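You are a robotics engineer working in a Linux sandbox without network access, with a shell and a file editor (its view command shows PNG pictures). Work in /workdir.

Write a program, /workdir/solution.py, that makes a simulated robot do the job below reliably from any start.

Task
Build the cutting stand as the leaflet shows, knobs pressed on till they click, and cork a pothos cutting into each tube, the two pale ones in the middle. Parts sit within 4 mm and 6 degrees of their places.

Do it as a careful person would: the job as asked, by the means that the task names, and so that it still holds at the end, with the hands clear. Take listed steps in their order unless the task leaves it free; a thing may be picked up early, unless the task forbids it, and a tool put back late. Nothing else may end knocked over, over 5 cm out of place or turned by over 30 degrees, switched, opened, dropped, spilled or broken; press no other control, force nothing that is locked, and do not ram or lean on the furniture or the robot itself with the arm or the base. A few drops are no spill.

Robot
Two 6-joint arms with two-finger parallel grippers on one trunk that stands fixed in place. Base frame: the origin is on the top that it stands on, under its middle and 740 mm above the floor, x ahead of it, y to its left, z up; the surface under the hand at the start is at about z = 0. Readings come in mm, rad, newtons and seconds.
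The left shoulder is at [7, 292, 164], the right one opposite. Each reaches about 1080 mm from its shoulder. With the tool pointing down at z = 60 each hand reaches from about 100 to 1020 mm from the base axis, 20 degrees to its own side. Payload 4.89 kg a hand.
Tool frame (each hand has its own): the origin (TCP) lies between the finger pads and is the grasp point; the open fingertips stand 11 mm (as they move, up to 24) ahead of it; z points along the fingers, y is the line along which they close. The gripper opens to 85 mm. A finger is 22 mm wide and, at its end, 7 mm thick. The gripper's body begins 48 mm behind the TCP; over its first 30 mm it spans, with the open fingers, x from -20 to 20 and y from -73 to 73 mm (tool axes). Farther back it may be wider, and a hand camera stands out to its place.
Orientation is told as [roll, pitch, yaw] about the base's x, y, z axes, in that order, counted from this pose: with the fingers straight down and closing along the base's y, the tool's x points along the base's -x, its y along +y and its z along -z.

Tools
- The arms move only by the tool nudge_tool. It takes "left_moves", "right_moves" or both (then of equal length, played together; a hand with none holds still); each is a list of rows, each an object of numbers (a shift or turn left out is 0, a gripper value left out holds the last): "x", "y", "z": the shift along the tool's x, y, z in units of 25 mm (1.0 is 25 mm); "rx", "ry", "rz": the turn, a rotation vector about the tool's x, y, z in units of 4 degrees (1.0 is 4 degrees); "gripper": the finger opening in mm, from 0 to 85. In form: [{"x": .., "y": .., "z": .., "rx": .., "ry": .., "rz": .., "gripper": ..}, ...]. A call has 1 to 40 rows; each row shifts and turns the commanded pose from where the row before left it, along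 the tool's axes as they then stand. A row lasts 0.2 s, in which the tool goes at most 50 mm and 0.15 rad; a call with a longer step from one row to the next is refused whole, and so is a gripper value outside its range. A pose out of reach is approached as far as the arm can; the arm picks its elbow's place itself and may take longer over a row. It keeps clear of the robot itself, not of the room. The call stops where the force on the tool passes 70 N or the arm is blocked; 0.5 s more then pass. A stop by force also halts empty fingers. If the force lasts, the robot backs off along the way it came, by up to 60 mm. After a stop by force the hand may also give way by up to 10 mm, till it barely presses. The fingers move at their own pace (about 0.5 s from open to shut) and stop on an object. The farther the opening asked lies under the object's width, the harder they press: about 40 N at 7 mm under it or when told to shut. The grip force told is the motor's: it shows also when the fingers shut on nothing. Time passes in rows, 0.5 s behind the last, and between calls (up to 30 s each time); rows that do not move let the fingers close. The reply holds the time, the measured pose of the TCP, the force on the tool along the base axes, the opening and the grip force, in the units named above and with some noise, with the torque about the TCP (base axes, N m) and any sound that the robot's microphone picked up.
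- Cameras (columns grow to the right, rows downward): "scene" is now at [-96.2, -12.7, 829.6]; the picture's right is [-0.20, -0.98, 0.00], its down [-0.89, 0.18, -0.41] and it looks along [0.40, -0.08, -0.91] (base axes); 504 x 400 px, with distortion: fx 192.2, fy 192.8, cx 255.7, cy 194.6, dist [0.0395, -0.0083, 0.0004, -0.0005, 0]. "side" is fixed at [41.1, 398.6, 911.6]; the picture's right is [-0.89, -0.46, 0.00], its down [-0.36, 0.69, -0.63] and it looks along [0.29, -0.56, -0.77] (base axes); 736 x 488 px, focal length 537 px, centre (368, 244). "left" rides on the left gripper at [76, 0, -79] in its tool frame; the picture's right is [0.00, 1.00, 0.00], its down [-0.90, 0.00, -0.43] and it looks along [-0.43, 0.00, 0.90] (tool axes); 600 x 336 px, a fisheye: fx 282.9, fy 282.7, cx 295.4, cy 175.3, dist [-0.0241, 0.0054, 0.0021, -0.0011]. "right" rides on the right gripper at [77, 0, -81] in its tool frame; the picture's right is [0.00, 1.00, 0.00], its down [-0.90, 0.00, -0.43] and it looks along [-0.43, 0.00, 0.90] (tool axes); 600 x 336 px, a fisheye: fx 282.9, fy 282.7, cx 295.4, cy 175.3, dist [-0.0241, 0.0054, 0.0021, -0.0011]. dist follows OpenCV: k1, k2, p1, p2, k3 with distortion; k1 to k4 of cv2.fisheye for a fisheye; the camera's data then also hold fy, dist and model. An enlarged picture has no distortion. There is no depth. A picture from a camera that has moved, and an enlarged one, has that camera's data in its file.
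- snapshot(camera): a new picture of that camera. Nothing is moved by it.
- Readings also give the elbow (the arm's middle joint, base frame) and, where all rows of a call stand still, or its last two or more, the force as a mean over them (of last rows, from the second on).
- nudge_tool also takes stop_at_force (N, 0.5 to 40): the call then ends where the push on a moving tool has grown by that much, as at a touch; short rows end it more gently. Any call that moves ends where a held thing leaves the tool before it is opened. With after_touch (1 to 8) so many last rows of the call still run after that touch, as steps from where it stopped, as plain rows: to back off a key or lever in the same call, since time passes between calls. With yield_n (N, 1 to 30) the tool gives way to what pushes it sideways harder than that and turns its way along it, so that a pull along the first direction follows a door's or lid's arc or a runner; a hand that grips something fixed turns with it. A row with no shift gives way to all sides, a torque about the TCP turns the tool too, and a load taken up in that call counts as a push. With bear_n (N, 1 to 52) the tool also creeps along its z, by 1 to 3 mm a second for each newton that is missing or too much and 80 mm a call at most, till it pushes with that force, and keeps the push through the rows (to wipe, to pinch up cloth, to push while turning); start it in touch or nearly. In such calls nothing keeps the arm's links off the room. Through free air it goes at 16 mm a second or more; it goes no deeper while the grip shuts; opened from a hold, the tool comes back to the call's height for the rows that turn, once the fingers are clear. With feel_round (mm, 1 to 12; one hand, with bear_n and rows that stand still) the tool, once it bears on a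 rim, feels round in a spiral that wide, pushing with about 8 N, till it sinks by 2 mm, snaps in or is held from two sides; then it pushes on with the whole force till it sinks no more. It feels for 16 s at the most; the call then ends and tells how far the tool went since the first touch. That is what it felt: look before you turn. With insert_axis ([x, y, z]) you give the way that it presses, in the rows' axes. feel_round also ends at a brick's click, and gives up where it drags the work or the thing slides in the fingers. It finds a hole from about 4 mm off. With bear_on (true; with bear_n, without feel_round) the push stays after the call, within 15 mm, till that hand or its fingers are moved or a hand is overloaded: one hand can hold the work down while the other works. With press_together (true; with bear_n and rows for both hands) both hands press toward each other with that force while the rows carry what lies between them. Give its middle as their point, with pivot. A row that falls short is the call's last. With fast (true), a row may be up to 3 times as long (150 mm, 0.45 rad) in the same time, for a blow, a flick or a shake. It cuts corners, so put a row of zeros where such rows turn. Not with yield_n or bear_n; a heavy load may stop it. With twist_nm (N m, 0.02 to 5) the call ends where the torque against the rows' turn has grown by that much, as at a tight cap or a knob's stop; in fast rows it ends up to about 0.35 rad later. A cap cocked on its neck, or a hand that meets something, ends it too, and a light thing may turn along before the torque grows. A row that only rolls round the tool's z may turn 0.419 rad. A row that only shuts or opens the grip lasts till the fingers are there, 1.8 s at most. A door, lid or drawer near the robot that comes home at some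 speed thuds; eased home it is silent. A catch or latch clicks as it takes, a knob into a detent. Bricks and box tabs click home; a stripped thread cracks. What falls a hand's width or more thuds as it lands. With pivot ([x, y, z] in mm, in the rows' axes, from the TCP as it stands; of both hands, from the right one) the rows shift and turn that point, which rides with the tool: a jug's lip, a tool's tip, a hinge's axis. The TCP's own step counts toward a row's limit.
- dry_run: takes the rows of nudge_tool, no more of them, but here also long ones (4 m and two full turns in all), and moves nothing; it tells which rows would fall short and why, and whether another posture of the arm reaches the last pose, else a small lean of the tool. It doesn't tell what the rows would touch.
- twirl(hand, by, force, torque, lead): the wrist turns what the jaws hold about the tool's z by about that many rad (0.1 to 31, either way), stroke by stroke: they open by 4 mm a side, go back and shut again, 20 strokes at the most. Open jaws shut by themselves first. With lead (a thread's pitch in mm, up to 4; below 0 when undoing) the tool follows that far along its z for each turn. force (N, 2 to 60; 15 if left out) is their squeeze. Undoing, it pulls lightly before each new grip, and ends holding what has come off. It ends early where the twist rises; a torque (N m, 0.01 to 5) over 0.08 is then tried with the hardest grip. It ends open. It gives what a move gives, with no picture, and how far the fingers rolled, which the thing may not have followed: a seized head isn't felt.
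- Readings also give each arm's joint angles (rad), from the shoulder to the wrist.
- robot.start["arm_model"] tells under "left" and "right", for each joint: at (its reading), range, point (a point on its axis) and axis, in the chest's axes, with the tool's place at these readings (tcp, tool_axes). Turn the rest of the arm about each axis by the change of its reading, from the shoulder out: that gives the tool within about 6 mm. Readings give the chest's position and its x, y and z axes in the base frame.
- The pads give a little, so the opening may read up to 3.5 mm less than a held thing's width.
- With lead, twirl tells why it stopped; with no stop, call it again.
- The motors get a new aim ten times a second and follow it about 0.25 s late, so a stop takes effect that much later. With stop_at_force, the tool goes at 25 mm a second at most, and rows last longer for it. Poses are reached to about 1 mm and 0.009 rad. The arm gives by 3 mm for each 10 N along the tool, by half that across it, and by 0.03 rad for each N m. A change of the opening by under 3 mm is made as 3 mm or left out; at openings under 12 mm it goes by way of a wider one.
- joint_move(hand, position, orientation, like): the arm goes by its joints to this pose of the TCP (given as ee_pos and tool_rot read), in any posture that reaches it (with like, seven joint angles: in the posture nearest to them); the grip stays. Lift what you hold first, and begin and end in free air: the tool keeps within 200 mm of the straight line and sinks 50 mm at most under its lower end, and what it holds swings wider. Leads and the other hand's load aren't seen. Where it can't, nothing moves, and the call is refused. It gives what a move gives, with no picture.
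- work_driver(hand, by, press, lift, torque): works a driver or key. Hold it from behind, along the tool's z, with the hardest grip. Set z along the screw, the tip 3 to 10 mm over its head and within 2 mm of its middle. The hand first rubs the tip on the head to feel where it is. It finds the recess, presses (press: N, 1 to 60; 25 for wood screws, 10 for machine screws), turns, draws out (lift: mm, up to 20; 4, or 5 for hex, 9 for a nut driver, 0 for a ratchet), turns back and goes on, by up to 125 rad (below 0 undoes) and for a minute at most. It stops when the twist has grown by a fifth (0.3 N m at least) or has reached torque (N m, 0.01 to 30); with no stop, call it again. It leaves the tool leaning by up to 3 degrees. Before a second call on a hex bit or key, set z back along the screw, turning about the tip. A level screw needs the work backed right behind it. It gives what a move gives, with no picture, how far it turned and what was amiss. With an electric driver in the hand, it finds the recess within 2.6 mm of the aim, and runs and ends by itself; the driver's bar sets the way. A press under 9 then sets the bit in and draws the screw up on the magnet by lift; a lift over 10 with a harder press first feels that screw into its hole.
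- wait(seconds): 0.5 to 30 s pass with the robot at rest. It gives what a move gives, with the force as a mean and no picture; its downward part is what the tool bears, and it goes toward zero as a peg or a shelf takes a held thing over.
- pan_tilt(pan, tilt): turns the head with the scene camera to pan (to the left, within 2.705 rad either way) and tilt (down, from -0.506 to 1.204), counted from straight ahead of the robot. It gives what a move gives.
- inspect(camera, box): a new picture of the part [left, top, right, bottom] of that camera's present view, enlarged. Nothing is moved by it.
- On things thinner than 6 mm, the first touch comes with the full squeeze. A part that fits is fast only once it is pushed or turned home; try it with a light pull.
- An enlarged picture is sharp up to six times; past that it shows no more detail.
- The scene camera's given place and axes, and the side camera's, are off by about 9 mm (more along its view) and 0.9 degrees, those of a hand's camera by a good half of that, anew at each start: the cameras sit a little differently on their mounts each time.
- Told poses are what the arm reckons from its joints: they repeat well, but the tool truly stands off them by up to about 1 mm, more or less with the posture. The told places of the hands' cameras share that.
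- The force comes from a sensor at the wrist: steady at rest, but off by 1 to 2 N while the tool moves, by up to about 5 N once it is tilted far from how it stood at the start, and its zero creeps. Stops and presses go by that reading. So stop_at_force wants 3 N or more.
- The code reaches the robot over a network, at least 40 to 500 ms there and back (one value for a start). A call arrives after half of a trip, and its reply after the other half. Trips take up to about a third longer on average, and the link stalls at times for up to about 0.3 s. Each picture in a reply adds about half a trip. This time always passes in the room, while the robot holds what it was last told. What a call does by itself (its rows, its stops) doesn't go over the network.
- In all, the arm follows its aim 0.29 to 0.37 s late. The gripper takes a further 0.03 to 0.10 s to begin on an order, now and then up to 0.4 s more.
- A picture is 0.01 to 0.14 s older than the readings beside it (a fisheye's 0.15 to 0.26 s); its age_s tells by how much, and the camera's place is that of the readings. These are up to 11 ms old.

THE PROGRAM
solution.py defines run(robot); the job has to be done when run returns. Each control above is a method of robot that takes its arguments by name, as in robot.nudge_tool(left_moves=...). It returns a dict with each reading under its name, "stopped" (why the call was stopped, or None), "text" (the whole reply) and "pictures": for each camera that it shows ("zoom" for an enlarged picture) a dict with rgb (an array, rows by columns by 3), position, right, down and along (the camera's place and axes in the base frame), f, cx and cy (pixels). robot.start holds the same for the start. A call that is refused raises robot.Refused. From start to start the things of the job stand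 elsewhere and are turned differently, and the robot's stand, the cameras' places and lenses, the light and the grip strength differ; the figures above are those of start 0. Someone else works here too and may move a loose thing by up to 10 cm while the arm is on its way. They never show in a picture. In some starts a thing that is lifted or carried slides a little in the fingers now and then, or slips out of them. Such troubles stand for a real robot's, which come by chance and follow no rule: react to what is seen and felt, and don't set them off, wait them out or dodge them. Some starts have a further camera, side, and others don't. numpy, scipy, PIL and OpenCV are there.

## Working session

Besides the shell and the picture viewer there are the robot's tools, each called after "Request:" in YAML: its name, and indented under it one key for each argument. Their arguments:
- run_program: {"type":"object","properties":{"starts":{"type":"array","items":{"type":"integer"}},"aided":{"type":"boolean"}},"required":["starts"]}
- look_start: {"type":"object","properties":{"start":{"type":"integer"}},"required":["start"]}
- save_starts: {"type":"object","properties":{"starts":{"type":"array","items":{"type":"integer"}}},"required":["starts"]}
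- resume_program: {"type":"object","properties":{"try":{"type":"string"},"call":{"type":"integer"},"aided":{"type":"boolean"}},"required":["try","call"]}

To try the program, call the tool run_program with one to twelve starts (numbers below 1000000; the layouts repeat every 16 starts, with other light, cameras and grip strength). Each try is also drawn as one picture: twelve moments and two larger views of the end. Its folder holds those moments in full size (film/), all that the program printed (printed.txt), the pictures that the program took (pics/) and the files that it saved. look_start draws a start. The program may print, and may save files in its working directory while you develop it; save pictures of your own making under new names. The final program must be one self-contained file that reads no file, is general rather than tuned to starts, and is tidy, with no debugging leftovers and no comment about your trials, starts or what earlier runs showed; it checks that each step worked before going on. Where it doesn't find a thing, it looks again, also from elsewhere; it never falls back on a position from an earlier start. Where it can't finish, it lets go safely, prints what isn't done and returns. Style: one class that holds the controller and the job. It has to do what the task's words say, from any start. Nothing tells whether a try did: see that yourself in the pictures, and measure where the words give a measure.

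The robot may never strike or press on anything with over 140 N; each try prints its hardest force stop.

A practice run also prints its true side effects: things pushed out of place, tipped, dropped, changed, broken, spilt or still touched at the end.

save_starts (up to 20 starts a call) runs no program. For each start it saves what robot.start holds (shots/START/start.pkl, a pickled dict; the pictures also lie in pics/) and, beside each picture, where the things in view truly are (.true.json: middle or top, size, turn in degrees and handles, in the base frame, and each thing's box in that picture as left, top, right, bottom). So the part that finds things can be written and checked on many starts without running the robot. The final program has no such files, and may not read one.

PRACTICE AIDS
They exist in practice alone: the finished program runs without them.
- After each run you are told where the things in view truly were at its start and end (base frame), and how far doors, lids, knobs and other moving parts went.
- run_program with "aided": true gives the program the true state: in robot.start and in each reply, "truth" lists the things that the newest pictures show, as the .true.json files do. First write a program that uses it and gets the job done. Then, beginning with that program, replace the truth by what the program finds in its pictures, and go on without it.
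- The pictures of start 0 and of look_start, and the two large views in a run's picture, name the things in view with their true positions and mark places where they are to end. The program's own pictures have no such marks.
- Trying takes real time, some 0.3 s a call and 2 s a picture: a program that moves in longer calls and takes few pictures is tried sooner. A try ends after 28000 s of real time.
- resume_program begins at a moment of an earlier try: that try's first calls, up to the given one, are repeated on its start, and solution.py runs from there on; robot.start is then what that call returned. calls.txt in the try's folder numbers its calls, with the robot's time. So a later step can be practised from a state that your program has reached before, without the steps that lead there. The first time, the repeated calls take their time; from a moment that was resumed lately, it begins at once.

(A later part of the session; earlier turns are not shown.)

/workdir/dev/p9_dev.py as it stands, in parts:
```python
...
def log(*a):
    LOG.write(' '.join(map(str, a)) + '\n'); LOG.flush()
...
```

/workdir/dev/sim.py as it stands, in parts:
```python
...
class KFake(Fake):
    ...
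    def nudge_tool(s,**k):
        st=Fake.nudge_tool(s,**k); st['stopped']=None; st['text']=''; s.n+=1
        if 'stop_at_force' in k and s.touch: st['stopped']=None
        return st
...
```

```bash
cd /workdir && cut -c3-100 runs/061_start73/log.txt
```

```text
0 d 27.0 gap 3.0 pre 30.5/0.1 24.0/1.8 24.0/1.9 24.0/1.7 24.0/1.9 est 26.7
1 d 27.0 gap 3.0 pre 30.0/0.1 24.0/1.7 24.0/2.2 24.0/2.2 24.0/1.8 est 27.0
2 d 27.0 gap 7.0 pre 33.5/0.1 24.5/0.0L 24.5/1.0 24.5/0.7 24.5/0.5 est 25.4
3 d 27.0 gap 20.0 pre 47.2/0.1 24.5/0.9 24.5/0.3 24.5/0.6 24.5/0.3 est 25.2
4 d 26.7 gap 0.2 pre 27.2/0.1 24.5/0.7 24.5/0.7 24.5/0.8 24.5/0.0 est 25.1
5 d 25.4 gap 0.2 pre 25.5/0.2 22.5/2.5 22.5/2.4 22.5/2.0 22.5/2.3 est 25.8
6 d 25.4 gap 20.0 pre 46.0/0.0 22.5/2.7 22.5/1.8 22.5/2.3 22.5/2.1 est 25.8
7 d 25.4 gap 20.0 pre 45.2/0.1 22.5/2.6 22.8/2.4 22.5/2.3 22.5/2.6 est 26.2
8 d 25.8 gap 1.5 pre 27.2/0.1 22.8/2.4 22.5/2.4 22.5/1.8 22.5/2.4 est 25.7
9 d 25.8 gap 1.5 pre 27.2/0.0 21.2/34.6 24.0/0.9L 24.0/0.9 24.0/0.9 est 25.4
10 d 25.8 gap 20.0 pre 45.5/0.0 23.2/2.7 23.2/2.3 23.2/1.9 23.2/1.7 est 25.9
11 d 25.8 gap 3.0 pre 29.2/0.0 24.0/0.6L 23.5/1.3 23.5/0.9 23.5/0.8 est 24.8
12 d 25.7 gap 1.5 pre 27.5/0.1 23.2/1.4 23.2/1.7 23.2/1.8 23.2/1.5 est 25.7
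13 d 25.7 gap 20.0 pre 46.0/0.1 22.5/3.2 22.5/2.0 22.5/2.3 22.5/1.9 est 25.7
14 d 25.7 gap 1.5 pre 27.2/0.1 23.5/2.0L 23.2/0.8 23.2/1.0 23.2/1.8 est 25.3
15 d 25.7 gap 3.0 pre 29.2/0.1 23.5/0.4L 23.5/1.1 23.5/0.5 23.5/0.6 est 24.3
16 d 25.3 gap 7.0 pre 32.5/0.1 22.8/1.6 22.8/0.9 22.8/1.5 22.8/0.7 est 24.5
17 d 25.3 gap 3.0 pre 28.5/0.2 22.0/2.2 22.0/2.2 22.0/2.5 22.0/1.7 est 25.2
18 d 25.2 gap 0.2 pre 25.5/0.0 22.0/1.6 22.0/2.5 22.0/2.4 22.0/1.9 est 25.3
19 d 25.2 gap 0.2 pre 26.0/0.0 22.5/2.6 22.0/1.8 22.0/1.8 22.0/1.6 est 24.6
20 d 24.6 gap 20.0 pre 44.8/0.2 21.5/2.9 21.5/2.3 21.5/2.1 21.5/2.4 est 24.9
21 d 24.9 gap 7.0 pre 32.0/0.0 21.5/2.6 21.5/3.2 21.5/1.9 21.5/2.4 est 24.8
22 d 24.9 gap 20.0 pre 45.2/0.0 22.8/1.2L 22.8/0.8 22.8/1.4 22.8/1.0 est 24.6
23 d 24.8 gap 3.0 pre 27.5/0.0 22.5/1.7 22.5/1.4 22.5/1.4 22.5/1.3 est 24.5
24 d 24.6 gap 20.0 pre 45.2/0.0 22.0/3.2 21.5/2.1 21.5/1.9 21.5/2.6 est 24.9
25 d 24.8 gap 1.5 pre 26.5/0.0 21.5/2.4 21.5/2.1 21.5/2.4 21.5/2.1 est 24.9
26 d 24.8 gap 3.0 pre 27.5/0.0 21.5/3.0 21.5/2.0 21.5/1.8 21.5/1.9 est 24.3
27 d 24.6 gap 7.0 pre 31.2/0.1 21.2/3.4 21.2/2.6 21.2/2.3 21.2/2.2 est 24.6
28 d 24.6 gap 0.2 pre 25.2/0.1 21.5/2.3 21.5/1.8 21.5/2.2 21.5/2.1 est 24.8
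29 d 24.8 gap 1.5 pre 26.5/0.1 22.0/3.9 21.5/2.1 21.5/2.3 21.5/2.2 est 24.9
30 d 24.8 gap 0.2 pre 25.5/0.1 21.5/2.5 21.5/2.3 21.5/2.2 21.5/1.7 est 24.5
31 d 24.6 gap 3.0 pre 27.5/0.1 22.0/2.4 22.0/2.1 22.0/2.3 22.0/2.2 est 25.4
32 d 24.8 gap 20.0 pre 44.8/0.1 22.5/2.1 22.5/1.0 22.5/1.5 22.5/1.1 est 24.5
33 d 24.8 gap 0.2 pre 25.2/0.0 21.5/2.1 21.5/2.8 21.5/1.6 21.5/2.4 est 24.5
34 d 24.5 gap 1.5 pre 26.5/0.0 22.0/2.0 22.0/1.4 22.0/1.5 22.0/1.8 est 24.5
35 d 24.5 gap 3.0 pre 28.0/0.1 21.5/2.6 21.5/2.3 21.5/2.1 21.5/2.6 est 25.1
36 d 24.5 gap 20.0 pre 44.5/0.0 22.5/3.0L 22.0/2.1 22.0/1.3 22.0/1.1 est 23.8
37 d 24.5 gap 1.5 pre 25.5/0.1 22.8/2.6L 22.5/0.8 22.5/1.4 22.5/1.2 est 24.5
38 d 24.5 gap 3.0 pre 27.2/0.0 21.2/3.0 21.2/2.1 21.2/2.0 21.2/2.2 est 24.4
39 d 24.5 gap 1.5 pre 26.0/0.0 21.2/2.5 21.2/2.6 21.2/2.5 21.2/2.9 est 25.3
40 d 24.5 gap 0.2 pre 25.2/0.0 21.5/2.6 21.2/1.9 21.2/2.3 21.2/2.0 est 24.5
41 d 24.5 gap 7.0 pre 31.2/0.3 21.2/3.1 21.2/2.7 21.2/2.3 21.2/1.8 est 24.3
42 d 24.5 gap 0.2 pre 25.2/0.1 21.2/2.2 21.2/2.3 21.2/2.5 21.2/2.1 est 24.7
43 d 24.5 gap 1.5 pre 26.0/0.0 21.2/2.7 21.2/1.6 21.2/2.4 21.2/3.0 est 25.3
44 d 24.7 gap 3.0 pre 28.0/0.1 22.8/0.5L 22.8/0.4 22.8/1.0 22.8/0.7 est 24.1
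45 d 24.5 gap 3.0 pre 27.5/0.2 22.0/1.9 22.0/1.2 22.0/1.0 22.0/1.3 est 23.7
46 d 24.3 gap 0.2 pre 24.8/0.0 21.2/4.4 21.2/1.9 21.2/2.5 20.8/2.4 est 24.7
47 d 24.7 gap 20.0 pre 44.8/0.0 22.5/2.6 22.0/0.9 22.0/0.8 22.0/0.9 est 23.3
48 d 24.1 gap 7.0 pre 31.2/0.1 21.5/2.3 21.5/1.1 21.5/1.0 21.5/2.0 est 23.8
49 d 23.8 gap 20.0 pre 44.5/0.1 20.8/3.5 20.8/2.1 20.8/2.5 20.8/2.6 est 24.7
50 d 23.8 gap 0.2 pre 23.5/0.2 21.5/2.4L 21.5/1.2 21.5/1.5 21.5/1.7 est 23.9
51 d 23.9 gap 7.0 pre 31.5/0.1 20.8/3.0 20.8/2.0 20.8/2.6 20.8/2.5 est 24.7
52 d 23.9 gap 1.5 pre 25.5/0.0 20.8/3.5 20.8/1.7 20.8/2.6 20.8/2.4 est 24.6
53 d 24.6 gap 3.0 pre 27.5/0.0 22.0/1.5 22.0/1.1 22.0/1.1 22.0/1.2 est 23.7
54 d 24.6 gap 20.0 pre 44.8/0.1 22.5/0.2L 22.5/1.0 22.5/0.7 22.5/1.2 est 23.9
55 d 23.9 gap 1.5 pre 25.5/0.2 20.8/3.2 20.8/2.4 20.8/2.5 20.8/2.0 est 24.2
56 d 24.2 gap 7.0 pre 31.2/0.1 22.0/0.8 21.5/1.0 21.5/1.0 21.5/1.2 est 23.2
57 d 23.9 gap 0.2 pre 24.8/0.0 21.5/1.7L 21.2/1.3 21.2/1.7 21.2/1.7 est 23.8
58 d 23.8 gap 1.5 pre 25.2/0.1 20.5/19.7 22.0/1.7L 21.5/1.8 21.5/1.6 est 24.1
59 d 23.9 gap 20.0 pre 44.5/0.1 22.0/1.6L 22.0/0.9 22.0/1.4 22.0/1.3 est 24.0
60 d 24.0 gap 3.0 pre 26.8/0.0 21.5/2.4L 21.2/1.6 21.2/1.7 21.2/1.4 est 23.5
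61 d 23.8 gap 3.0 pre 27.2/0.1 20.8/3.2 20.5/2.2 20.5/2.7 20.5/2.4 est 24.4
62 d 24.0 gap 1.5 pre 25.2/0.0 19.5/33.4 22.0/0.1L 22.0/1.0 22.0/0.8 est 23.4
63 d 24.0 gap 0.2 pre 24.0/0.1 21.2/1.0 21.2/1.2 21.2/0.8 21.2/1.2 est 22.7
64 d 23.5 gap 3.0 pre 26.5/0.0 19.5/33.9 21.5/0.8L 21.5/0.5 21.5/0.8 est 22.5
65 d 23.4 gap 7.0 pre 30.5/0.1 21.2/2.7 20.8/1.7 20.8/1.1 20.8/1.4 est 22.7
66 d 22.7 gap 3.0 pre 25.5/0.0 20.5/3.6 20.5/2.2 20.5/2.0 20.5/2.4 est 23.8
67 d 22.7 gap 7.0 pre 30.5/0.1 20.8/2.7L 20.5/2.0 20.5/1.5 20.5/1.6 est 22.8
68 d 22.7 gap 1.5 pre 24.0/0.0 20.0/3.0 19.5/2.8 19.5/2.6 19.5/2.9 est 23.7
69 d 22.8 gap 7.0 pre 29.5/0.0 20.0/2.9 19.5/2.1 19.5/2.9 19.5/2.5 est 23.6
70 d 23.6 gap 7.0 pre 30.5/0.1 21.2/1.8 20.8/1.9 20.8/1.7 20.8/1.5 est 23.2
71 d 23.6 gap 20.0 pre 44.0/0.0 18.0/28.7 21.2/0.8L 20.8/0.7 20.8/1.4 est 22.4
72 d 23.2 gap 3.0 pre 26.0/0.0 18.5/32.0 20.8/1.5L 20.8/0.9 20.8/1.3 est 22.5
73 d 23.2 gap 0.2 pre 23.5/0.0 19.5/33.4 20.8/1.4L 20.8/1.2 20.8/2.0 est 23.2
74 d 23.2 gap 7.0 pre 30.5/0.0 21.2/1.1L 21.2/1.0 21.2/0.9 21.2/0.7 est 22.4
75 d 22.5 gap 3.0 pre 26.0/0.1 20.0/4.9 19.5/3.0 19.5/2.7 19.5/2.3 est 23.3
76 d 22.5 gap 20.0 pre 42.0/0.0 20.5/1.1L 20.5/1.3 20.5/1.4 20.5/1.4 est 22.6
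77 d 22.6 gap 3.0 pre 25.2/0.0 19.5/2.8 19.5/2.0 19.5/2.5 19.5/2.7 est 23.4
78 d 23.2 gap 1.5 pre 24.5/0.0 20.8/0.6 20.8/1.4 20.8/1.1 20.8/1.6 est 22.8
79 d 22.8 gap 0.2 pre 23.5/0.1 19.2/33.9 21.2/1.1L 20.8/0.9 20.8/0.9 est 22.2
80 d 22.8 gap 3.0 pre 25.5/0.1 20.5/2.1 20.0/1.0 20.0/1.9 20.0/1.5 est 22.6
81 d 22.6 gap 7.0 pre 30.0/0.0 20.5/3.2L 20.0/1.9 20.0/1.3 20.0/1.7 est 22.3
82 d 22.6 gap 7.0 pre 30.0/0.0 19.5/3.2 19.2/2.3 19.2/2.8 19.2/3.0 est 23.6
83 d 22.6 gap 20.0 pre 43.2/0.1 19.5/3.2 19.2/2.6 19.2/2.2 19.2/2.3 est 22.6
84 d 22.6 gap 1.5 pre 24.0/0.0 19.5/3.4 19.5/2.3 19.5/2.4 19.5/2.2 est 23.0
85 d 22.6 gap 3.0 pre 25.2/0.1 20.5/2.2L 20.5/1.2 20.5/1.7 20.5/1.0 est 22.5
86 d 22.6 gap 20.0 pre 43.2/0.0 20.0/5.6 19.2/2.2 19.2/2.7 19.2/2.2 est 22.9
87 d 22.9 gap 1.5 pre 24.0/0.1 19.5/28.2 21.2/0.5L 20.8/0.3 20.8/0.5 est 21.4
88 d 22.6 gap 1.5 pre 24.0/0.1 20.8/0.7L 20.8/1.3 20.8/1.2 20.8/1.4 est 22.8
89 d 22.8 gap 20.0 pre 42.5/0.0 20.5/1.2L 20.5/0.5 20.5/0.5 20.5/1.0 est 21.6
90 d 22.5 gap 3.0 pre 25.5/0.0 20.5/3.1 20.0/1.9 20.0/1.8 20.0/1.0 est 22.1
91 d 22.1 gap 3.0 pre 24.8/0.2 19.5/5.0 19.2/2.8 19.2/2.9 19.2/2.8 est 23.5
92 d 22.1 gap 7.0 pre 28.8/0.0 19.2/3.9 19.2/2.4 19.2/2.7 19.2/2.1 est 22.8
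93 d 22.8 gap 3.0 pre 26.0/0.1 20.5/2.3 20.5/1.0 20.5/1.3 20.5/1.2 est 22.4
94 d 22.4 gap 20.0 pre 42.0/0.1 20.0/1.1L 20.0/1.1 20.0/0.7 20.0/1.3 est 21.5
95 d 22.4 gap 7.0 pre 30.0/0.0 19.5/6.1 19.2/2.2 19.2/2.4 19.2/2.2 est 22.7
96 d 22.7 gap 0.2 pre 22.8/0.2 20.0/4.8 19.5/2.1 19.5/2.3 19.5/1.9 est 22.7
97 d 22.7 gap 0.2 pre 23.2/0.1 19.5/23.7 20.8/0.2L 20.8/0.4 20.8/0.5 est 21.5
98 d 22.4 gap 3.0 pre 25.5/0.1 20.5/1.0L 20.5/1.1 20.5/1.4 20.5/0.9 est 22.2
99 d 22.2 gap 20.0 pre 42.0/0.0 20.0/2.6 19.5/1.4 19.5/1.1 19.5/0.9 est 21.0
100 d 22.2 gap 0.2 pre 22.5/0.1 20.0/1.3L 20.0/1.2 20.0/0.9 20.0/0.9 est 21.4
al 605 cpu 2 peakMB 93
```

```bash
cd /workdir && cat > dev/script.py <<'EOF'
def g(w=None,n=1):
    r=robot.nudge_tool(left_moves=[{'gripper':float(w)} if w else {'x':0}]*n)
    return r['left_grip_width'],r['left_finger_force'],'left the tool' in (r['stopped'] or ''),r['time_s']
for X,count in ((25.9,40),(25.6,70),(25.3,70),(25.0,50)):
    for it in range(count):
        b=g(X+3.6); a=g(X); h=g(None,2)
        log('C',X,'%.1f'%(a[3]-b[3]),' '.join('%.1f/%.1f%s'%(x[0],x[1],'L'*x[2]) for x in (b,a,h)))
g(49)
EOF
```

```text
(no output)
```

Request:
resume_program:
  try: "058_start73"
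  call: 345
  aided: false

```text
start 73: the program ran to its end; ended at 1596 s after 691 calls; force stops 0; side effects: none; picture: runs/062_start73/film.png
truly, at the start (base frame, mm): stand plinth middle [327.0, -16.0, 14.0], turned -93.0 degrees; wooden upright middle [441.0, 92.0, 9.0], turned 87.0 degrees; wooden upright middle [430.0, -99.0, 9.0], turned -90.0 degrees; tube rail middle [180.0, -23.0, 8.0], turned -81.0 degrees; glass tube middle [244.0, 247.0, 79.0], turned 83.0 degrees; glass tube middle [300.0, 239.0, 79.0], turned 83.0 degrees; glass tube middle [355.0, 232.0, 79.0], turned 83.0 degrees; glass tube middle [411.0, 225.0, 79.0], turned 83.0 degrees; dark pothos cutting middle [296.0, -382.0, 14.0], turned -85.0 degrees; pale pothos cutting middle [275.0, -257.0, 101.0], turned 179.0 degrees; pale pothos cutting middle [395.0, -347.0, 12.0], turned -103.0 degrees; dark pothos cutting middle [387.0, -408.0, 14.0], turned 61.0 degrees; brass knob middle [95.0, -108.0, 12.0], turned -138.0 degrees; brass knob middle [97.0, 224.0, 12.0], turned -49.0 degrees; cutting stand leaflet middle [583.0, 6.0, 133.0], turned -91.0 degrees; cutting holder middle [316.0, -257.0, 51.0], turned -90.0 degrees
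truly, at the end (base frame, mm): stand plinth middle [327.0, -16.0, 14.0], turned -93.0 degrees; wooden upright middle [319.0, -171.0, 76.0], turned -93.0 degrees; wooden upright middle [336.0, 139.0, 76.0], turned 87.0 degrees; tube rail middle [328.0, -16.0, 121.0], turned -93.0 degrees; glass tube middle [333.0, 82.0, 83.0], turned 56.0 degrees; glass tube middle [329.0, 18.0, 83.0], turned 56.0 degrees; glass tube middle [324.0, -49.0, 83.0], turned 42.0 degrees; glass tube middle [323.0, -115.0, 83.0], turned 42.0 degrees; dark pothos cutting middle [333.0, 82.0, 159.0], turned -127.0 degrees; pale pothos cutting middle [275.0, -257.0, 101.0], turned 179.0 degrees; pale pothos cutting middle [393.0, -345.0, 10.0], turned -105.0 degrees; dark pothos cutting middle [389.0, -406.0, 14.0], turned 62.0 degrees; brass knob middle [319.0, -171.0, 141.0], turned -171.0 degrees; brass knob middle [336.0, 139.0, 140.0], turned -20.0 degrees; cutting holder middle [316.0, -257.0, 51.0], turned -90.0 degrees; cutting stand leaflet middle [583.0, 6.0, 133.0], turned -91.0 degrees
```

```bash
cd /workdir && awk '/^C/{k=$2; if(k!=p){printf "\n== %s\n",k;p=k} printf "%s>%s ",$5,$6}' runs/062_start73/log.txt
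```

```text
== 25.9
26.5/0.7>26.5/0.0 26.5/0.3>26.5/0.4 26.0/1.1>25.5/0.8 26.0/0.8>26.0/0.4 26.0/0.8>26.0/0.2 26.0/0.4>26.0/0.4 26.5/0.3>26.5/0.6 26.5/0.4>26.5/0.4 26.5/0.0>26.5/0.6 26.5/0.0>26.8/0.6 25.5/0.3>25.5/0.7 26.0/0.6>26.0/0.3 26.0/0.3>26.0/0.6 26.5/0.2>26.5/0.5 26.5/0.9>26.5/0.7 26.8/0.6>26.8/0.8 26.0/1.0>26.0/0.6 26.0/0.2>26.0/0.3 26.0/1.0>26.0/1.0 26.5/0.9>26.5/1.0 26.5/0.4>26.5/0.5 26.8/0.7>26.8/0.4 26.0/0.7>26.0/0.2 26.0/1.1>26.0/0.8 26.0/0.6>26.5/0.5 26.5/0.5>26.5/0.6 26.5/0.8>26.5/0.8 25.5/1.2>25.5/0.5 26.0/0.8>26.0/0.9 26.0/0.5>26.0/0.8 24.8/3.5>24.5/1.6 26.5/0.6>26.5/0.7 26.0/1.0>26.0/0.8 26.0/0.9>26.0/1.1 26.5/1.0>26.5/0.9 26.8/1.6>26.8/1.2 26.0/0.8>26.0/0.9 26.0/0.8>26.0/0.8 26.5/0.8>26.5/1.1 26.8/1.8>26.8/0.9 
== 25.6
25.2/0.1L>25.5/0.6 25.5/0.2>25.5/0.2 25.5/0.6>25.5/0.4 25.5/0.7>25.5/0.1 25.5/0.3>25.5/0.1 25.5/0.1>25.5/0.1 25.5/0.0>25.5/0.0 25.5/0.0>25.5/0.1 25.5/0.1>25.5/0.1 25.5/0.1>25.5/0.1 25.5/0.0>25.5/0.2 25.5/0.0>25.5/0.0 25.5/0.0>25.5/0.1 25.5/0.1>25.5/0.1 25.5/0.1>25.5/0.1 25.5/0.1>25.5/0.0 25.5/0.2>25.5/0.0 25.5/0.0>25.5/0.0 25.5/0.0>25.5/0.1 25.5/0.0>25.5/0.0 25.5/0.1>25.5/0.1 25.5/0.2>25.5/0.1 25.5/0.0>25.5/0.1 25.5/0.0>25.5/0.0 25.5/0.0>25.5/0.1 25.5/0.0>25.5/0.1 25.5/0.1>25.5/0.1 25.5/0.1>25.5/0.0 25.5/0.1>25.5/0.0 25.5/0.1>25.5/0.1 25.5/0.0>25.5/0.1 25.5/0.0>25.5/0.0 25.5/0.1>25.5/0.0 25.5/0.2>25.5/0.0 25.5/0.1>25.5/0.1 25.5/0.1>25.5/0.0 25.5/0.1>25.5/0.1 25.5/0.0>25.5/0.0 25.5/0.1>25.5/0.1 25.5/0.1>25.5/0.0 25.5/0.0>25.5/0.1 25.5/0.1>25.5/0.0 25.5/0.1>25.5/0.0 25.5/0.0>25.5/0.0 25.5/0.1>25.5/0.0 25.5/0.0>25.5/0.1 25.5/0.0>25.5/0.1 25.5/0.0>25.5/0.0 25.5/0.1>25.5/0.0 25.5/0.1>25.5/0.0 25.5/0.1>25.5/0.1 25.5/0.0>25.5/0.1 25.5/0.0>25.5/0.1 25.5/0.1>25.5/0.1 25.5/0.1>25.5/0.1 25.5/0.1>25.5/0.1 25.5/0.0>25.5/0.1 25.5/0.0>25.5/0.1 25.5/0.1>25.5/0.1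 25.5/0.1>25.5/0.0 25.5/0.1>25.5/0.0 25.5/0.1>25.5/0.1 25.5/0.0>25.5/0.0 25.5/0.0>25.5/0.0 25.5/0.0>25.5/0.0 25.5/0.3>25.5/0.0 25.5/0.0>25.5/0.0 25.5/0.1>25.5/0.1 25.5/0.1>25.5/0.1 25.5/0.0>25.5/0.1 
== 25.3
25.5/0.1>25.5/0.1 25.5/0.1>25.5/0.1 25.5/0.1>25.5/0.0 25.5/0.1>25.5/0.0 25.5/0.1>25.5/0.2 25.5/0.0>25.5/0.1 25.5/0.1>25.5/0.0 25.5/0.0>25.5/0.0 25.5/0.1>25.5/0.0 25.5/0.1>25.5/0.0 25.5/0.2>25.5/0.1 25.5/0.0>25.5/0.1 25.5/0.1>25.5/0.1 25.5/0.0>25.5/0.0 25.5/0.0>25.5/0.1 25.5/0.1>25.5/0.1 25.5/0.0>25.5/0.1 25.5/0.1>25.5/0.1 25.5/0.0>25.5/0.1 25.5/0.0>25.5/0.0 25.5/0.0>25.5/0.1 25.5/0.1>25.5/0.1 25.5/0.0>25.5/0.1 25.5/0.1>25.5/0.0 25.5/0.0>25.5/0.1 25.5/0.0>25.5/0.0 25.5/0.0>25.5/0.1 25.5/0.0>25.5/0.0 25.5/0.0>25.5/0.2 26.0/0.0>26.0/0.0 26.0/0.1>26.0/0.0 26.0/0.1>26.0/0.0 25.5/0.0>25.5/0.1 25.5/0.1>25.5/0.1 25.5/0.0>25.5/0.1 25.5/0.0>25.5/0.1 25.5/0.0>25.5/0.1 25.5/0.0>25.5/0.0 25.5/0.0>25.5/0.1 25.5/0.0>25.5/0.0 25.5/0.0>25.5/0.1 25.5/0.0>25.5/0.0 25.5/0.0>25.5/0.1 26.0/0.0>26.0/0.1 26.0/0.1>26.0/0.2 25.5/0.0>25.5/0.0 25.5/0.1>25.5/0.0 25.5/0.0>25.5/0.0 25.5/0.0>25.5/0.1 25.5/0.2>25.5/0.0 25.5/0.1>25.5/0.1 25.5/0.1>25.5/0.0 25.5/0.0>25.5/0.0 25.5/0.0>25.5/0.1 25.5/0.0>25.5/0.1 25.5/0.0>25.5/0.0 25.5/0.0>25.5/0.0 26.0/0.2>26.0/0.1 25.5/0.0>25.5/0.1 25.5/0.1>25.5/0.0 25.5/0.0>25.5/0.0 25.5/0.0>25.5/0.1 26.0/0.0>26.0/0.1 26.0/0.1>26.0/0.0 26.0/0.0>26.0/0.0 26.0/0.1>26.0/0.1 26.0/0.1>26.0/0.0 26.0/0.1>26.0/0.0 26.0/0.0>26.0/0.0 26.0/0.1>26.0/0.0 
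== 25.0
25.2/0.3>24.8/0.3 25.2/0.1>25.2/0.1 25.2/0.1>25.2/0.8 25.2/0.2>25.2/0.3 25.2/0.4>25.2/0.1 25.5/0.3>25.5/0.3 25.5/0.6>25.5/0.4 25.5/0.3>25.5/0.3 24.8/0.5>24.8/0.3 24.8/0.7>24.8/0.7 25.2/0.8>24.8/0.3 25.2/1.0>25.2/0.3 25.2/0.7>25.2/0.6 25.2/0.2>25.2/0.5 25.2/0.8>25.2/0.5 25.5/0.5>25.5/0.5 25.5/0.5>25.5/0.6 25.5/0.3>25.5/0.7 24.8/1.0>24.8/0.4 24.8/0.3>24.8/0.4 25.2/0.8>25.2/0.4 25.2/0.9>25.2/0.0 25.2/0.8>25.2/0.4 25.2/0.7>25.2/0.0 25.2/0.6>25.2/0.3 25.5/0.5>25.5/0.5 25.5/0.1>25.5/0.7 25.5/0.2>25.5/0.1 24.8/0.4>24.8/0.6 24.8/0.8>24.8/0.5 25.2/0.5>25.2/0.6 25.2/0.6>25.2/0.5 25.2/1.0>25.2/0.7 25.2/0.0>25.2/0.4 25.5/0.6>25.2/0.5 25.5/0.6>25.5/0.1 25.5/0.3>25.5/0.1 25.5/0.4>25.5/0.0 24.8/0.8>24.8/0.5 24.8/0.6>24.8/0.6 25.2/1.2>25.2/0.6 25.2/1.2>25.2/1.0 25.2/0.7>25.2/0.2 25.5/0.0>25.2/0.8 25.5/0.2>25.5/0.2 25.5/0.3>25.5/0.1 25.5/0.6>25.5/0.9 24.8/1.1>24.8/0.9 24.8/0.9>24.8/0.9 25.2/0.8>25.2/0.2 
```

```bash
cd /workdir && cat dev/p3_parts.py && wc -l dev/p*.py
```

```text
# ---------------------------------------------------------------- the parts

def stencil(solids, z, bores=()):
    """Points (x, y, z, weight) that count for the solids' plan, and against a band round it and the bores in it."""
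    low = np.vstack(solids).min(0)[:2] - 12
    size = np.ceil(np.vstack(solids).max(0)[:2] + 12 - low).astype(int)
    plan = np.zeros(size[::-1], np.uint8)
    for solid in solids:
        cv2.fillConvexPoly(plan, cv2.convexHull(np.round(solid[:, :2] - low).astype(np.int32)), 1)
    for x, diameter in bores:
        cv2.circle(plan, tuple(np.round((x, 0) - low).astype(int)), int(diameter / 2), 0, -1)
    inside = np.exp(-ndimage.distance_transform_edt(plan) / 15) * plan
    outside = (ndimage.distance_transform_edt(1 - plan) < 10) * (1 - plan)
    weight = (inside / inside.sum() - outside / outside.sum())
    rows, columns = np.nonzero(weight)
    return np.column_stack([columns + low[0], rows + low[1], z + 0 * rows, weight[rows, columns]])


def board(colour, length, width, heights, bores, slots=()):
    """A level board with holes in a row. Its x runs along it; z = 0 is the top that it stands on."""
    solids, top = [brick((-length / 2, length / 2), (-width / 2, width / 2), heights)], heights[1]
    edges = [oblong(0, 0, length, width, top)] + [bore(x, 0, diameter, top) for x, diameter in bores]
    edges += [oblong(x, 0, 12.4, 26.4, top, hole=True) for x in slots]
    return SimpleNamespace(tint=colour, solids=solids, edges=np.vstack(edges),
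                           rests=[SimpleNamespace(pose=np.eye(4), period=180, probe=stencil(solids, top, bores))])


def loose(colour, solids, rests):
    """A small part, with the ways it can lie: (turn, height of its origin, degrees after which it looks the same)."""
    ways = []
    for axes, height, period in rests:
        T = pose(height * Z, axes)
        lying = [carry(T, solid) for solid in solids]
        ways.append(SimpleNamespace(pose=T, period=period, probe=stencil(lying, 0.7 * np.vstack(lying)[:, 2].max())))
    return SimpleNamespace(tint=colour, solids=solids, rests=ways)


def boxes(shape, T):
    """The shape's solids as obstacles."""
    blocks = []
    for solid in shape.solids:
        half = np.ptp(solid, axis=0) / 2
        rounding = 0.7 * half.min() * (len(solid) > 8)
        blocks.append(block(T @ pose(solid.min(0) + half), half - rounding, rounding))
    return blocks


SOCKETS = (-99.0, -33.0, 33.0, 99.0)
POSTS = (-155.0, 155.0)
RACK_HOLES = (-84.0, -28.0, 28.0, 84.0)
HOLDER_HOLES, HOLDER_HEIGHT = (-108.0, -36.0, 36.0, 108.0), 102

PLINTH = board("walnut", 360, 90, (0, 28), [(x, 26.3) for x in SOCKETS], POSTS)
RAIL = board("walnut", 350, 46, (0, 15), [(x, 26.8) for x in SOCKETS] + [(x, 11.1) for x in POSTS])
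RACK = loose("pine", [brick((-115, 115), (-35, 35), (0, 42))], [(np.eye(3), 0, 180)])
HOLDER = loose("pine", [brick((-150, 150), (-22, 22), (90, 102)), brick((-150, 150), (-35, 35), (0, 8)),
                        brick((-150, -138), (-22, 22), (8, 90)), brick((138, 150), (-22, 22), (8, 90))],
               [(np.eye(3), 0, 180)])

# An upright's origin is the middle of the shoulder round its tenon; z runs to the pin.
UPRIGHT = loose("beech", [brick((-9, 9), (-18, 18), (0, 85)), brick((-5.8, 5.8), (-12.8, 12.8), (-16, 0)),
                          lathe((85, 5), (107, 5), (111, 3.5))],
                [(turn(Y, 90), 9, 360), (turn(X, 90), 18, 360)])
# A knob's origin is the mouth of its bore.
KNOB = loose("brass", [lathe((0, 10), (14, 11.4), (23, 10))], [(np.eye(3), 0, 1)])
TUBE = SimpleNamespace(tint="glaze", solids=[lathe((0, 6.5), (2, 10.5), (7, 12.5), (145, 12.5))])
SQUARE_END = SimpleNamespace(solids=[lathe((0, 12.5), (145, 12.5))])
# A cutting's origin is the underside of its cork's head; z runs to the leaves.
CORK = SimpleNamespace(tint="cork", solids=[lathe((0, 13.5), (15.5, 13.5)), lathe((0, 9.2), (-7.5, 9.2), (-13.5, 7.5))])
HEAD = SimpleNamespace(tint="cork", solids=CORK.solids[:1])

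# The leaflet leans back on its stand. Its origin is the middle of the sheet's foot; x runs level to the back.
LEAFLET_SLOPE = np.array([np.sin(np.radians(30)), 0, np.cos(np.radians(30))])
LEAFLET = SimpleNamespace(tint="paper", rests=[SimpleNamespace(pose=np.eye(4), period=360, probe=np.array(
    [(x, y, 0, np.sign(x) / 280) for x in (-8, -4, 4, 8) for y in range(-207, 210, 6)]
    + [(*(z / LEAFLET_SLOPE[2] * LEAFLET_SLOPE + x * X + s * (210 - y) * Y), np.sign(y) / 60)
       for z in (20, 50, 80) for x in range(-6, 7, 3) for s in (-1, 1) for y in (-8, 5)]))])


def leaflet_blocks(T):
    sheet = pose(153 * LEAFLET_SLOPE - 3 * X, axes_along(LEAFLET_SLOPE))
    return [block(T @ sheet, (1, 210, 153), 4), block(T @ pose((170, 0, 132)), (20, 60, 132)),
            block(T @ pose(95 * X), (95, 210, 4))]


def other_kit_blocks(T):
    """A second leaflet, and the parts of its kit, which lie before it and to its left."""
    return leaflet_blocks(T) + [block(T @ pose((-165, 150, 0)), (170, 330, 22)), block(T @ pose((-150, 300, 0)), (150, 200, 130))]


def grasp_set(width, rolls, tilt, point, past, cost, far_camera=0.0, spares=(11, 4.5)):
    """Ways to take a part across this width, each from all the rolls about the part's z.

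    The tool leans by tilt from the part's -z and its fingertips end so far past the point. Having the camera on
    the part's upper side costs far_camera, and opening the fingers by little costs something too.
    """
    toward, ways = turn(Y, -tilt) @ -Z, []
    for side, spare in itertools.product((1, -1), spares):
        G = pose(point + (past - fingertip(width)) * toward, np.column_stack([np.cross(side * Y, toward), side * Y, toward]))
        ways.append(SimpleNamespace(poses=np.stack([flat_pose(0, 0, 0, roll) @ G for roll in rolls]), width=width,
                                    opening=width + 2 * spare, cost=cost + far_camera * (side < 0) + 0.3 * (spare < 8),
                                    seats=True))
    return ways


def for_moving(ways):
    """The same ways, marked as serving only to lay the part elsewhere."""
    return [SimpleNamespace(**{**vars(way), "seats": False}) for way in ways]


def round_grasps(width, top):
    """Ways to take the last 18 mm of a round part."""
    options = ((0, 13, 0), (20, 9.5, 0.2), (40, 7.5, 0.5), (60, 7, 0.8), (75, 8, 0.9), (90, 9.5, 1))
    return [way for tilt, past, cost in options for way in grasp_set(width, ALL_ROUND, tilt, (top - 5) * Z, past, cost, 0.2)]


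def end_grasps(length):
    """Ways to take a short round part by its two ends."""
    ways = grasp_set(length, [0], 0, 0 * Z, 7, 1.3)
    for way in ways:
        way.poses = np.stack([pose(length / 2 * Z, turn(Z, roll) @ turn(X, 90)) @ way.poses[0] for roll in ALL_ROUND])
    return for_moving(ways)


def pushes(opening):
    """The way in which nearly shut fingers come down behind the origin, to push it along x; each pose has its cost."""
    slants, poses, costs = [(0, 0), *itertools.product((20, 38, 55), range(0, 360, 90))], [], []
    for (lean, heading), yaw, back, under in itertools.product(slants, range(0, 360, 90), (16, 22, 29, 38, 52), (8.5, 3)):
        T = pose(-back * X, turn(Z, heading) @ turn(Y, lean) @ turn(Z, yaw) @ FINGERS_DOWN) @ pose(-fingertip(opening) * Z)
        poses.append(shifted(T, -(under + lowest(T[None], pad_balls(opening))) * Z))
        costs.append(back / 50 + 0.3 * (under < 5))
    return SimpleNamespace(poses=np.stack(poses), cost=np.array(costs), width=opening, opening=opening)


def filling(solids):
    """Balls that fill the solids."""
    balls = []
    for solid in solids:
        low, high = solid.min(0), solid.max(0)
        radius = (high - low).min() / 2
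        rows = [np.linspace(a + radius, b - radius, int(np.ceil((b - a) / radius / 2 - 0.01))) for a, b in zip(low, high)]
        balls += [(*centre, radius) for centre in itertools.product(*rows)]
    return np.array(balls)


def cutting_blocks(T):
    """Cork, plug, stem, stalks and leaves; a cutting that lies has its widest leaves spread level."""
    rods = ((6, 9.5, 13.5), (-6, -4, 9.2), (-86, -13, 2.5), (16, 40, 5), (60, 73, 23 + 9 * ramp(T[2, 2], 0.3, 0.6)))
    return [rod(carry(T, a * Z), carry(T, b * Z), radius) for a, b, radius in rods]


def kind(shape, count=1, grasps=(), rolls=(0, 180), entry=0, closing=(), balls=None, rests=None):
    """A sort of thing: how many there are, how it is taken, and by which turns about its z it looks the same.

    entry is how deep it goes into its seat; the fingers close on it in steps, so far under its width.
    """
    return SimpleNamespace(shape=shape, count=count, grasps=grasps, entry=entry, closing=closing,
                           rolls=np.stack([flat_pose(0, 0, 0, roll) for roll in rolls]),
                           rests=rests or [rest.pose for rest in shape.rests],
                           balls=filling(shape.solids) if balls is None else np.array(balls, float))


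ALL_ROUND = range(0, 360, 15)
UPRIGHT_GRASPS = [
    way for tilt, cost in ((50, 0.2), (60, 0), (72, 0), (90, 0.1)) for height, extra in ((52, 0), (66, 0.1))
    for width, rolls, half in ((36, (0, 180), 9), (18, (90, 270), 14))
    for way in grasp_set(width, rolls, tilt, height * Z, half - 2.5 - 11 * np.cos(np.radians(tilt)), cost + extra, 0.6)]
UPRIGHT_GRASPS += for_moving([
    way for tilt in (70, 90, 110) for width, rolls, height, half in (
        (36, (0, 180), 14, 9), (18, (90, 270), 14, 14), (25.6, (0, 180), -11, 9), (10, ALL_ROUND, 100, 9))
    for way in grasp_set(width, rolls, tilt, height * Z, half - 2.5 - 11 * abs(np.cos(np.radians(tilt))),
                         0.8 + 0.3 * (half < 10))])
TUBE_GRASPS = round_grasps(25, 145) + for_moving([
    way for tilt, past in ((65, 5), (90, 9), (115, 5)) for height in (16, 55, 95)
    for way in grasp_set(25, ALL_ROUND, tilt, height * Z, past, 1.3)])
RAIL_GRASPS = [
    way for tilt in (0, 15, 30) for x in (0, -16, 16, -66, 66)
    for way in grasp_set(46, (0, 180), tilt, (x, 0, 2.5 + 11 * np.sin(np.radians(tilt))), 0, tilt / 60 + abs(x) / 80)]
HOLDER_GRASPS = [
    way for tilt in (0, 25) for x in (0, -72, 72, -132, 132)
    for way in grasp_set(44, (0, 180), tilt, (x, 0, 88 + 11 * np.sin(np.radians(tilt))), 0, tilt / 60 + abs(x) / 200)]
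KNOB_GRASPS = round_grasps(24, 24) + end_grasps(23) + [
    way for tilt, height, past, cost in ((60, 16, 5, 1.1), (45, 16, 3.5, 1.2), (135, 7, 3.5, 1.5))
    for way in grasp_set(24, ALL_ROUND, tilt, height * Z, past, cost)]
CUTTING_GRASPS = [
    way for tilt, cost in ((55, 0.5), (62, 0.1), (68, 0), (78, 0), (90, 0.1), (105, 0.6), (120, 0.7), (135, 0.8), (150, 0.9))
    for past, shallow in ((10.5, 0), (8, 0.1), (4.5, 0.8))
    for way in grasp_set(27, ALL_ROUND, tilt, 8 * Z, past, cost + shallow, 0.5)]
# Where a cork's head rests on a board, the fingers take it higher up.
CUTTING_GRASPS += [way for tilt, height, past, cost in ((90, 12.7, 9, 0.5), (80, 14, 8, 0.7), (68, 14.5, 6.5, 0.9))
                   for way in grasp_set(27, ALL_ROUND, tilt, height * Z, past, cost, 0.3)]
PUSHES = pushes(3)
COLUMN = np.array([(0, 0, 0, 22), (0, 0, 45, 40), (0, 0, 90, 65), (0, 0, 170, 60)], float)  # a hand from above, at any turn
CUTTING_BALLS = [(0, 0, 7.5, 13.5), (0, 0, -6, 9), (0, 0, 26, 6), (0, 0, 48, 16), (0, 0, 68, 23),
                 *((0, 0, z, 2.5) for z in range(-86, -15, 7))]

KINDS = {
    "plinth": kind(PLINTH), "rack": kind(RACK),
    "holder": kind(HOLDER, 1, HOLDER_GRASPS, closing=[5], balls=[
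        (x, y, z, 5) for x in range(-145, 146, 29) for y, z in ((-30, 5), (30, 5), (-17, 97), (17, 97))]
        + [(x, y, z, 5) for x in (-145, 145) for y in (-17, 0, 17) for z in (5, 30, 60)]),
    "upright": kind(UPRIGHT, 2, UPRIGHT_GRASPS, entry=16, closing=[8]),
    "rail": kind(RAIL, 1, RAIL_GRASPS, entry=26, closing=[8]),
    "knob": kind(KNOB, 2, KNOB_GRASPS, ALL_ROUND, entry=11, closing=[8], rests=[np.eye(4), pose(12 * Z, turn(Y, 90))]),
    "tube": kind(TUBE, 4, TUBE_GRASPS, ALL_ROUND, entry=118, closing=[5], rests=[pose(12.5 * Z, turn(Y, 90))]),
    # A cork is soft and easily dented: the fingers come at it in small steps, and a little deeper only if the hold is slack.
    "cutting": kind(CORK, 4, CUTTING_GRASPS, ALL_ROUND, entry=88, closing=[-6.6, -3.5, -0.4, 2.7, -3, 0.2, 3.3],
                    balls=CUTTING_BALLS, rests=[pose(17 * Z, turn(Y, 83)), pose(48 * Z, turn(Y, 112))]),
}

# The leaflet's steps: the sort of part, its seat on the plinth and, of a cutting, its shade.
STEPS = ([("upright", pose((x, 0, 28)), None) for x in POSTS[::-1]] + [("rail", pose(113 * Z), None)]
         + [("knob", pose((x, 0, 128)), None) for x in POSTS] + [("tube", pose((x, 0, 10)), None) for x in SOCKETS]
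         + [("cutting", pose((x, 0, 155)), shade) for x, shade in zip(SOCKETS[::-1], ("dark", "pale", "pale", "dark"))])
   350 dev/p1_geom.py
   358 dev/p2_vision.py
   216 dev/p3_parts.py
   305 dev/p4_find.py
   196 dev/p5_motion.py
   315 dev/p6_look.py
   658 dev/p7_job.py
     4 dev/p8_run.py
    78 dev/p9_dev.py
     6 dev/pics.py
    14 dev/prep.py
  2500 total
```

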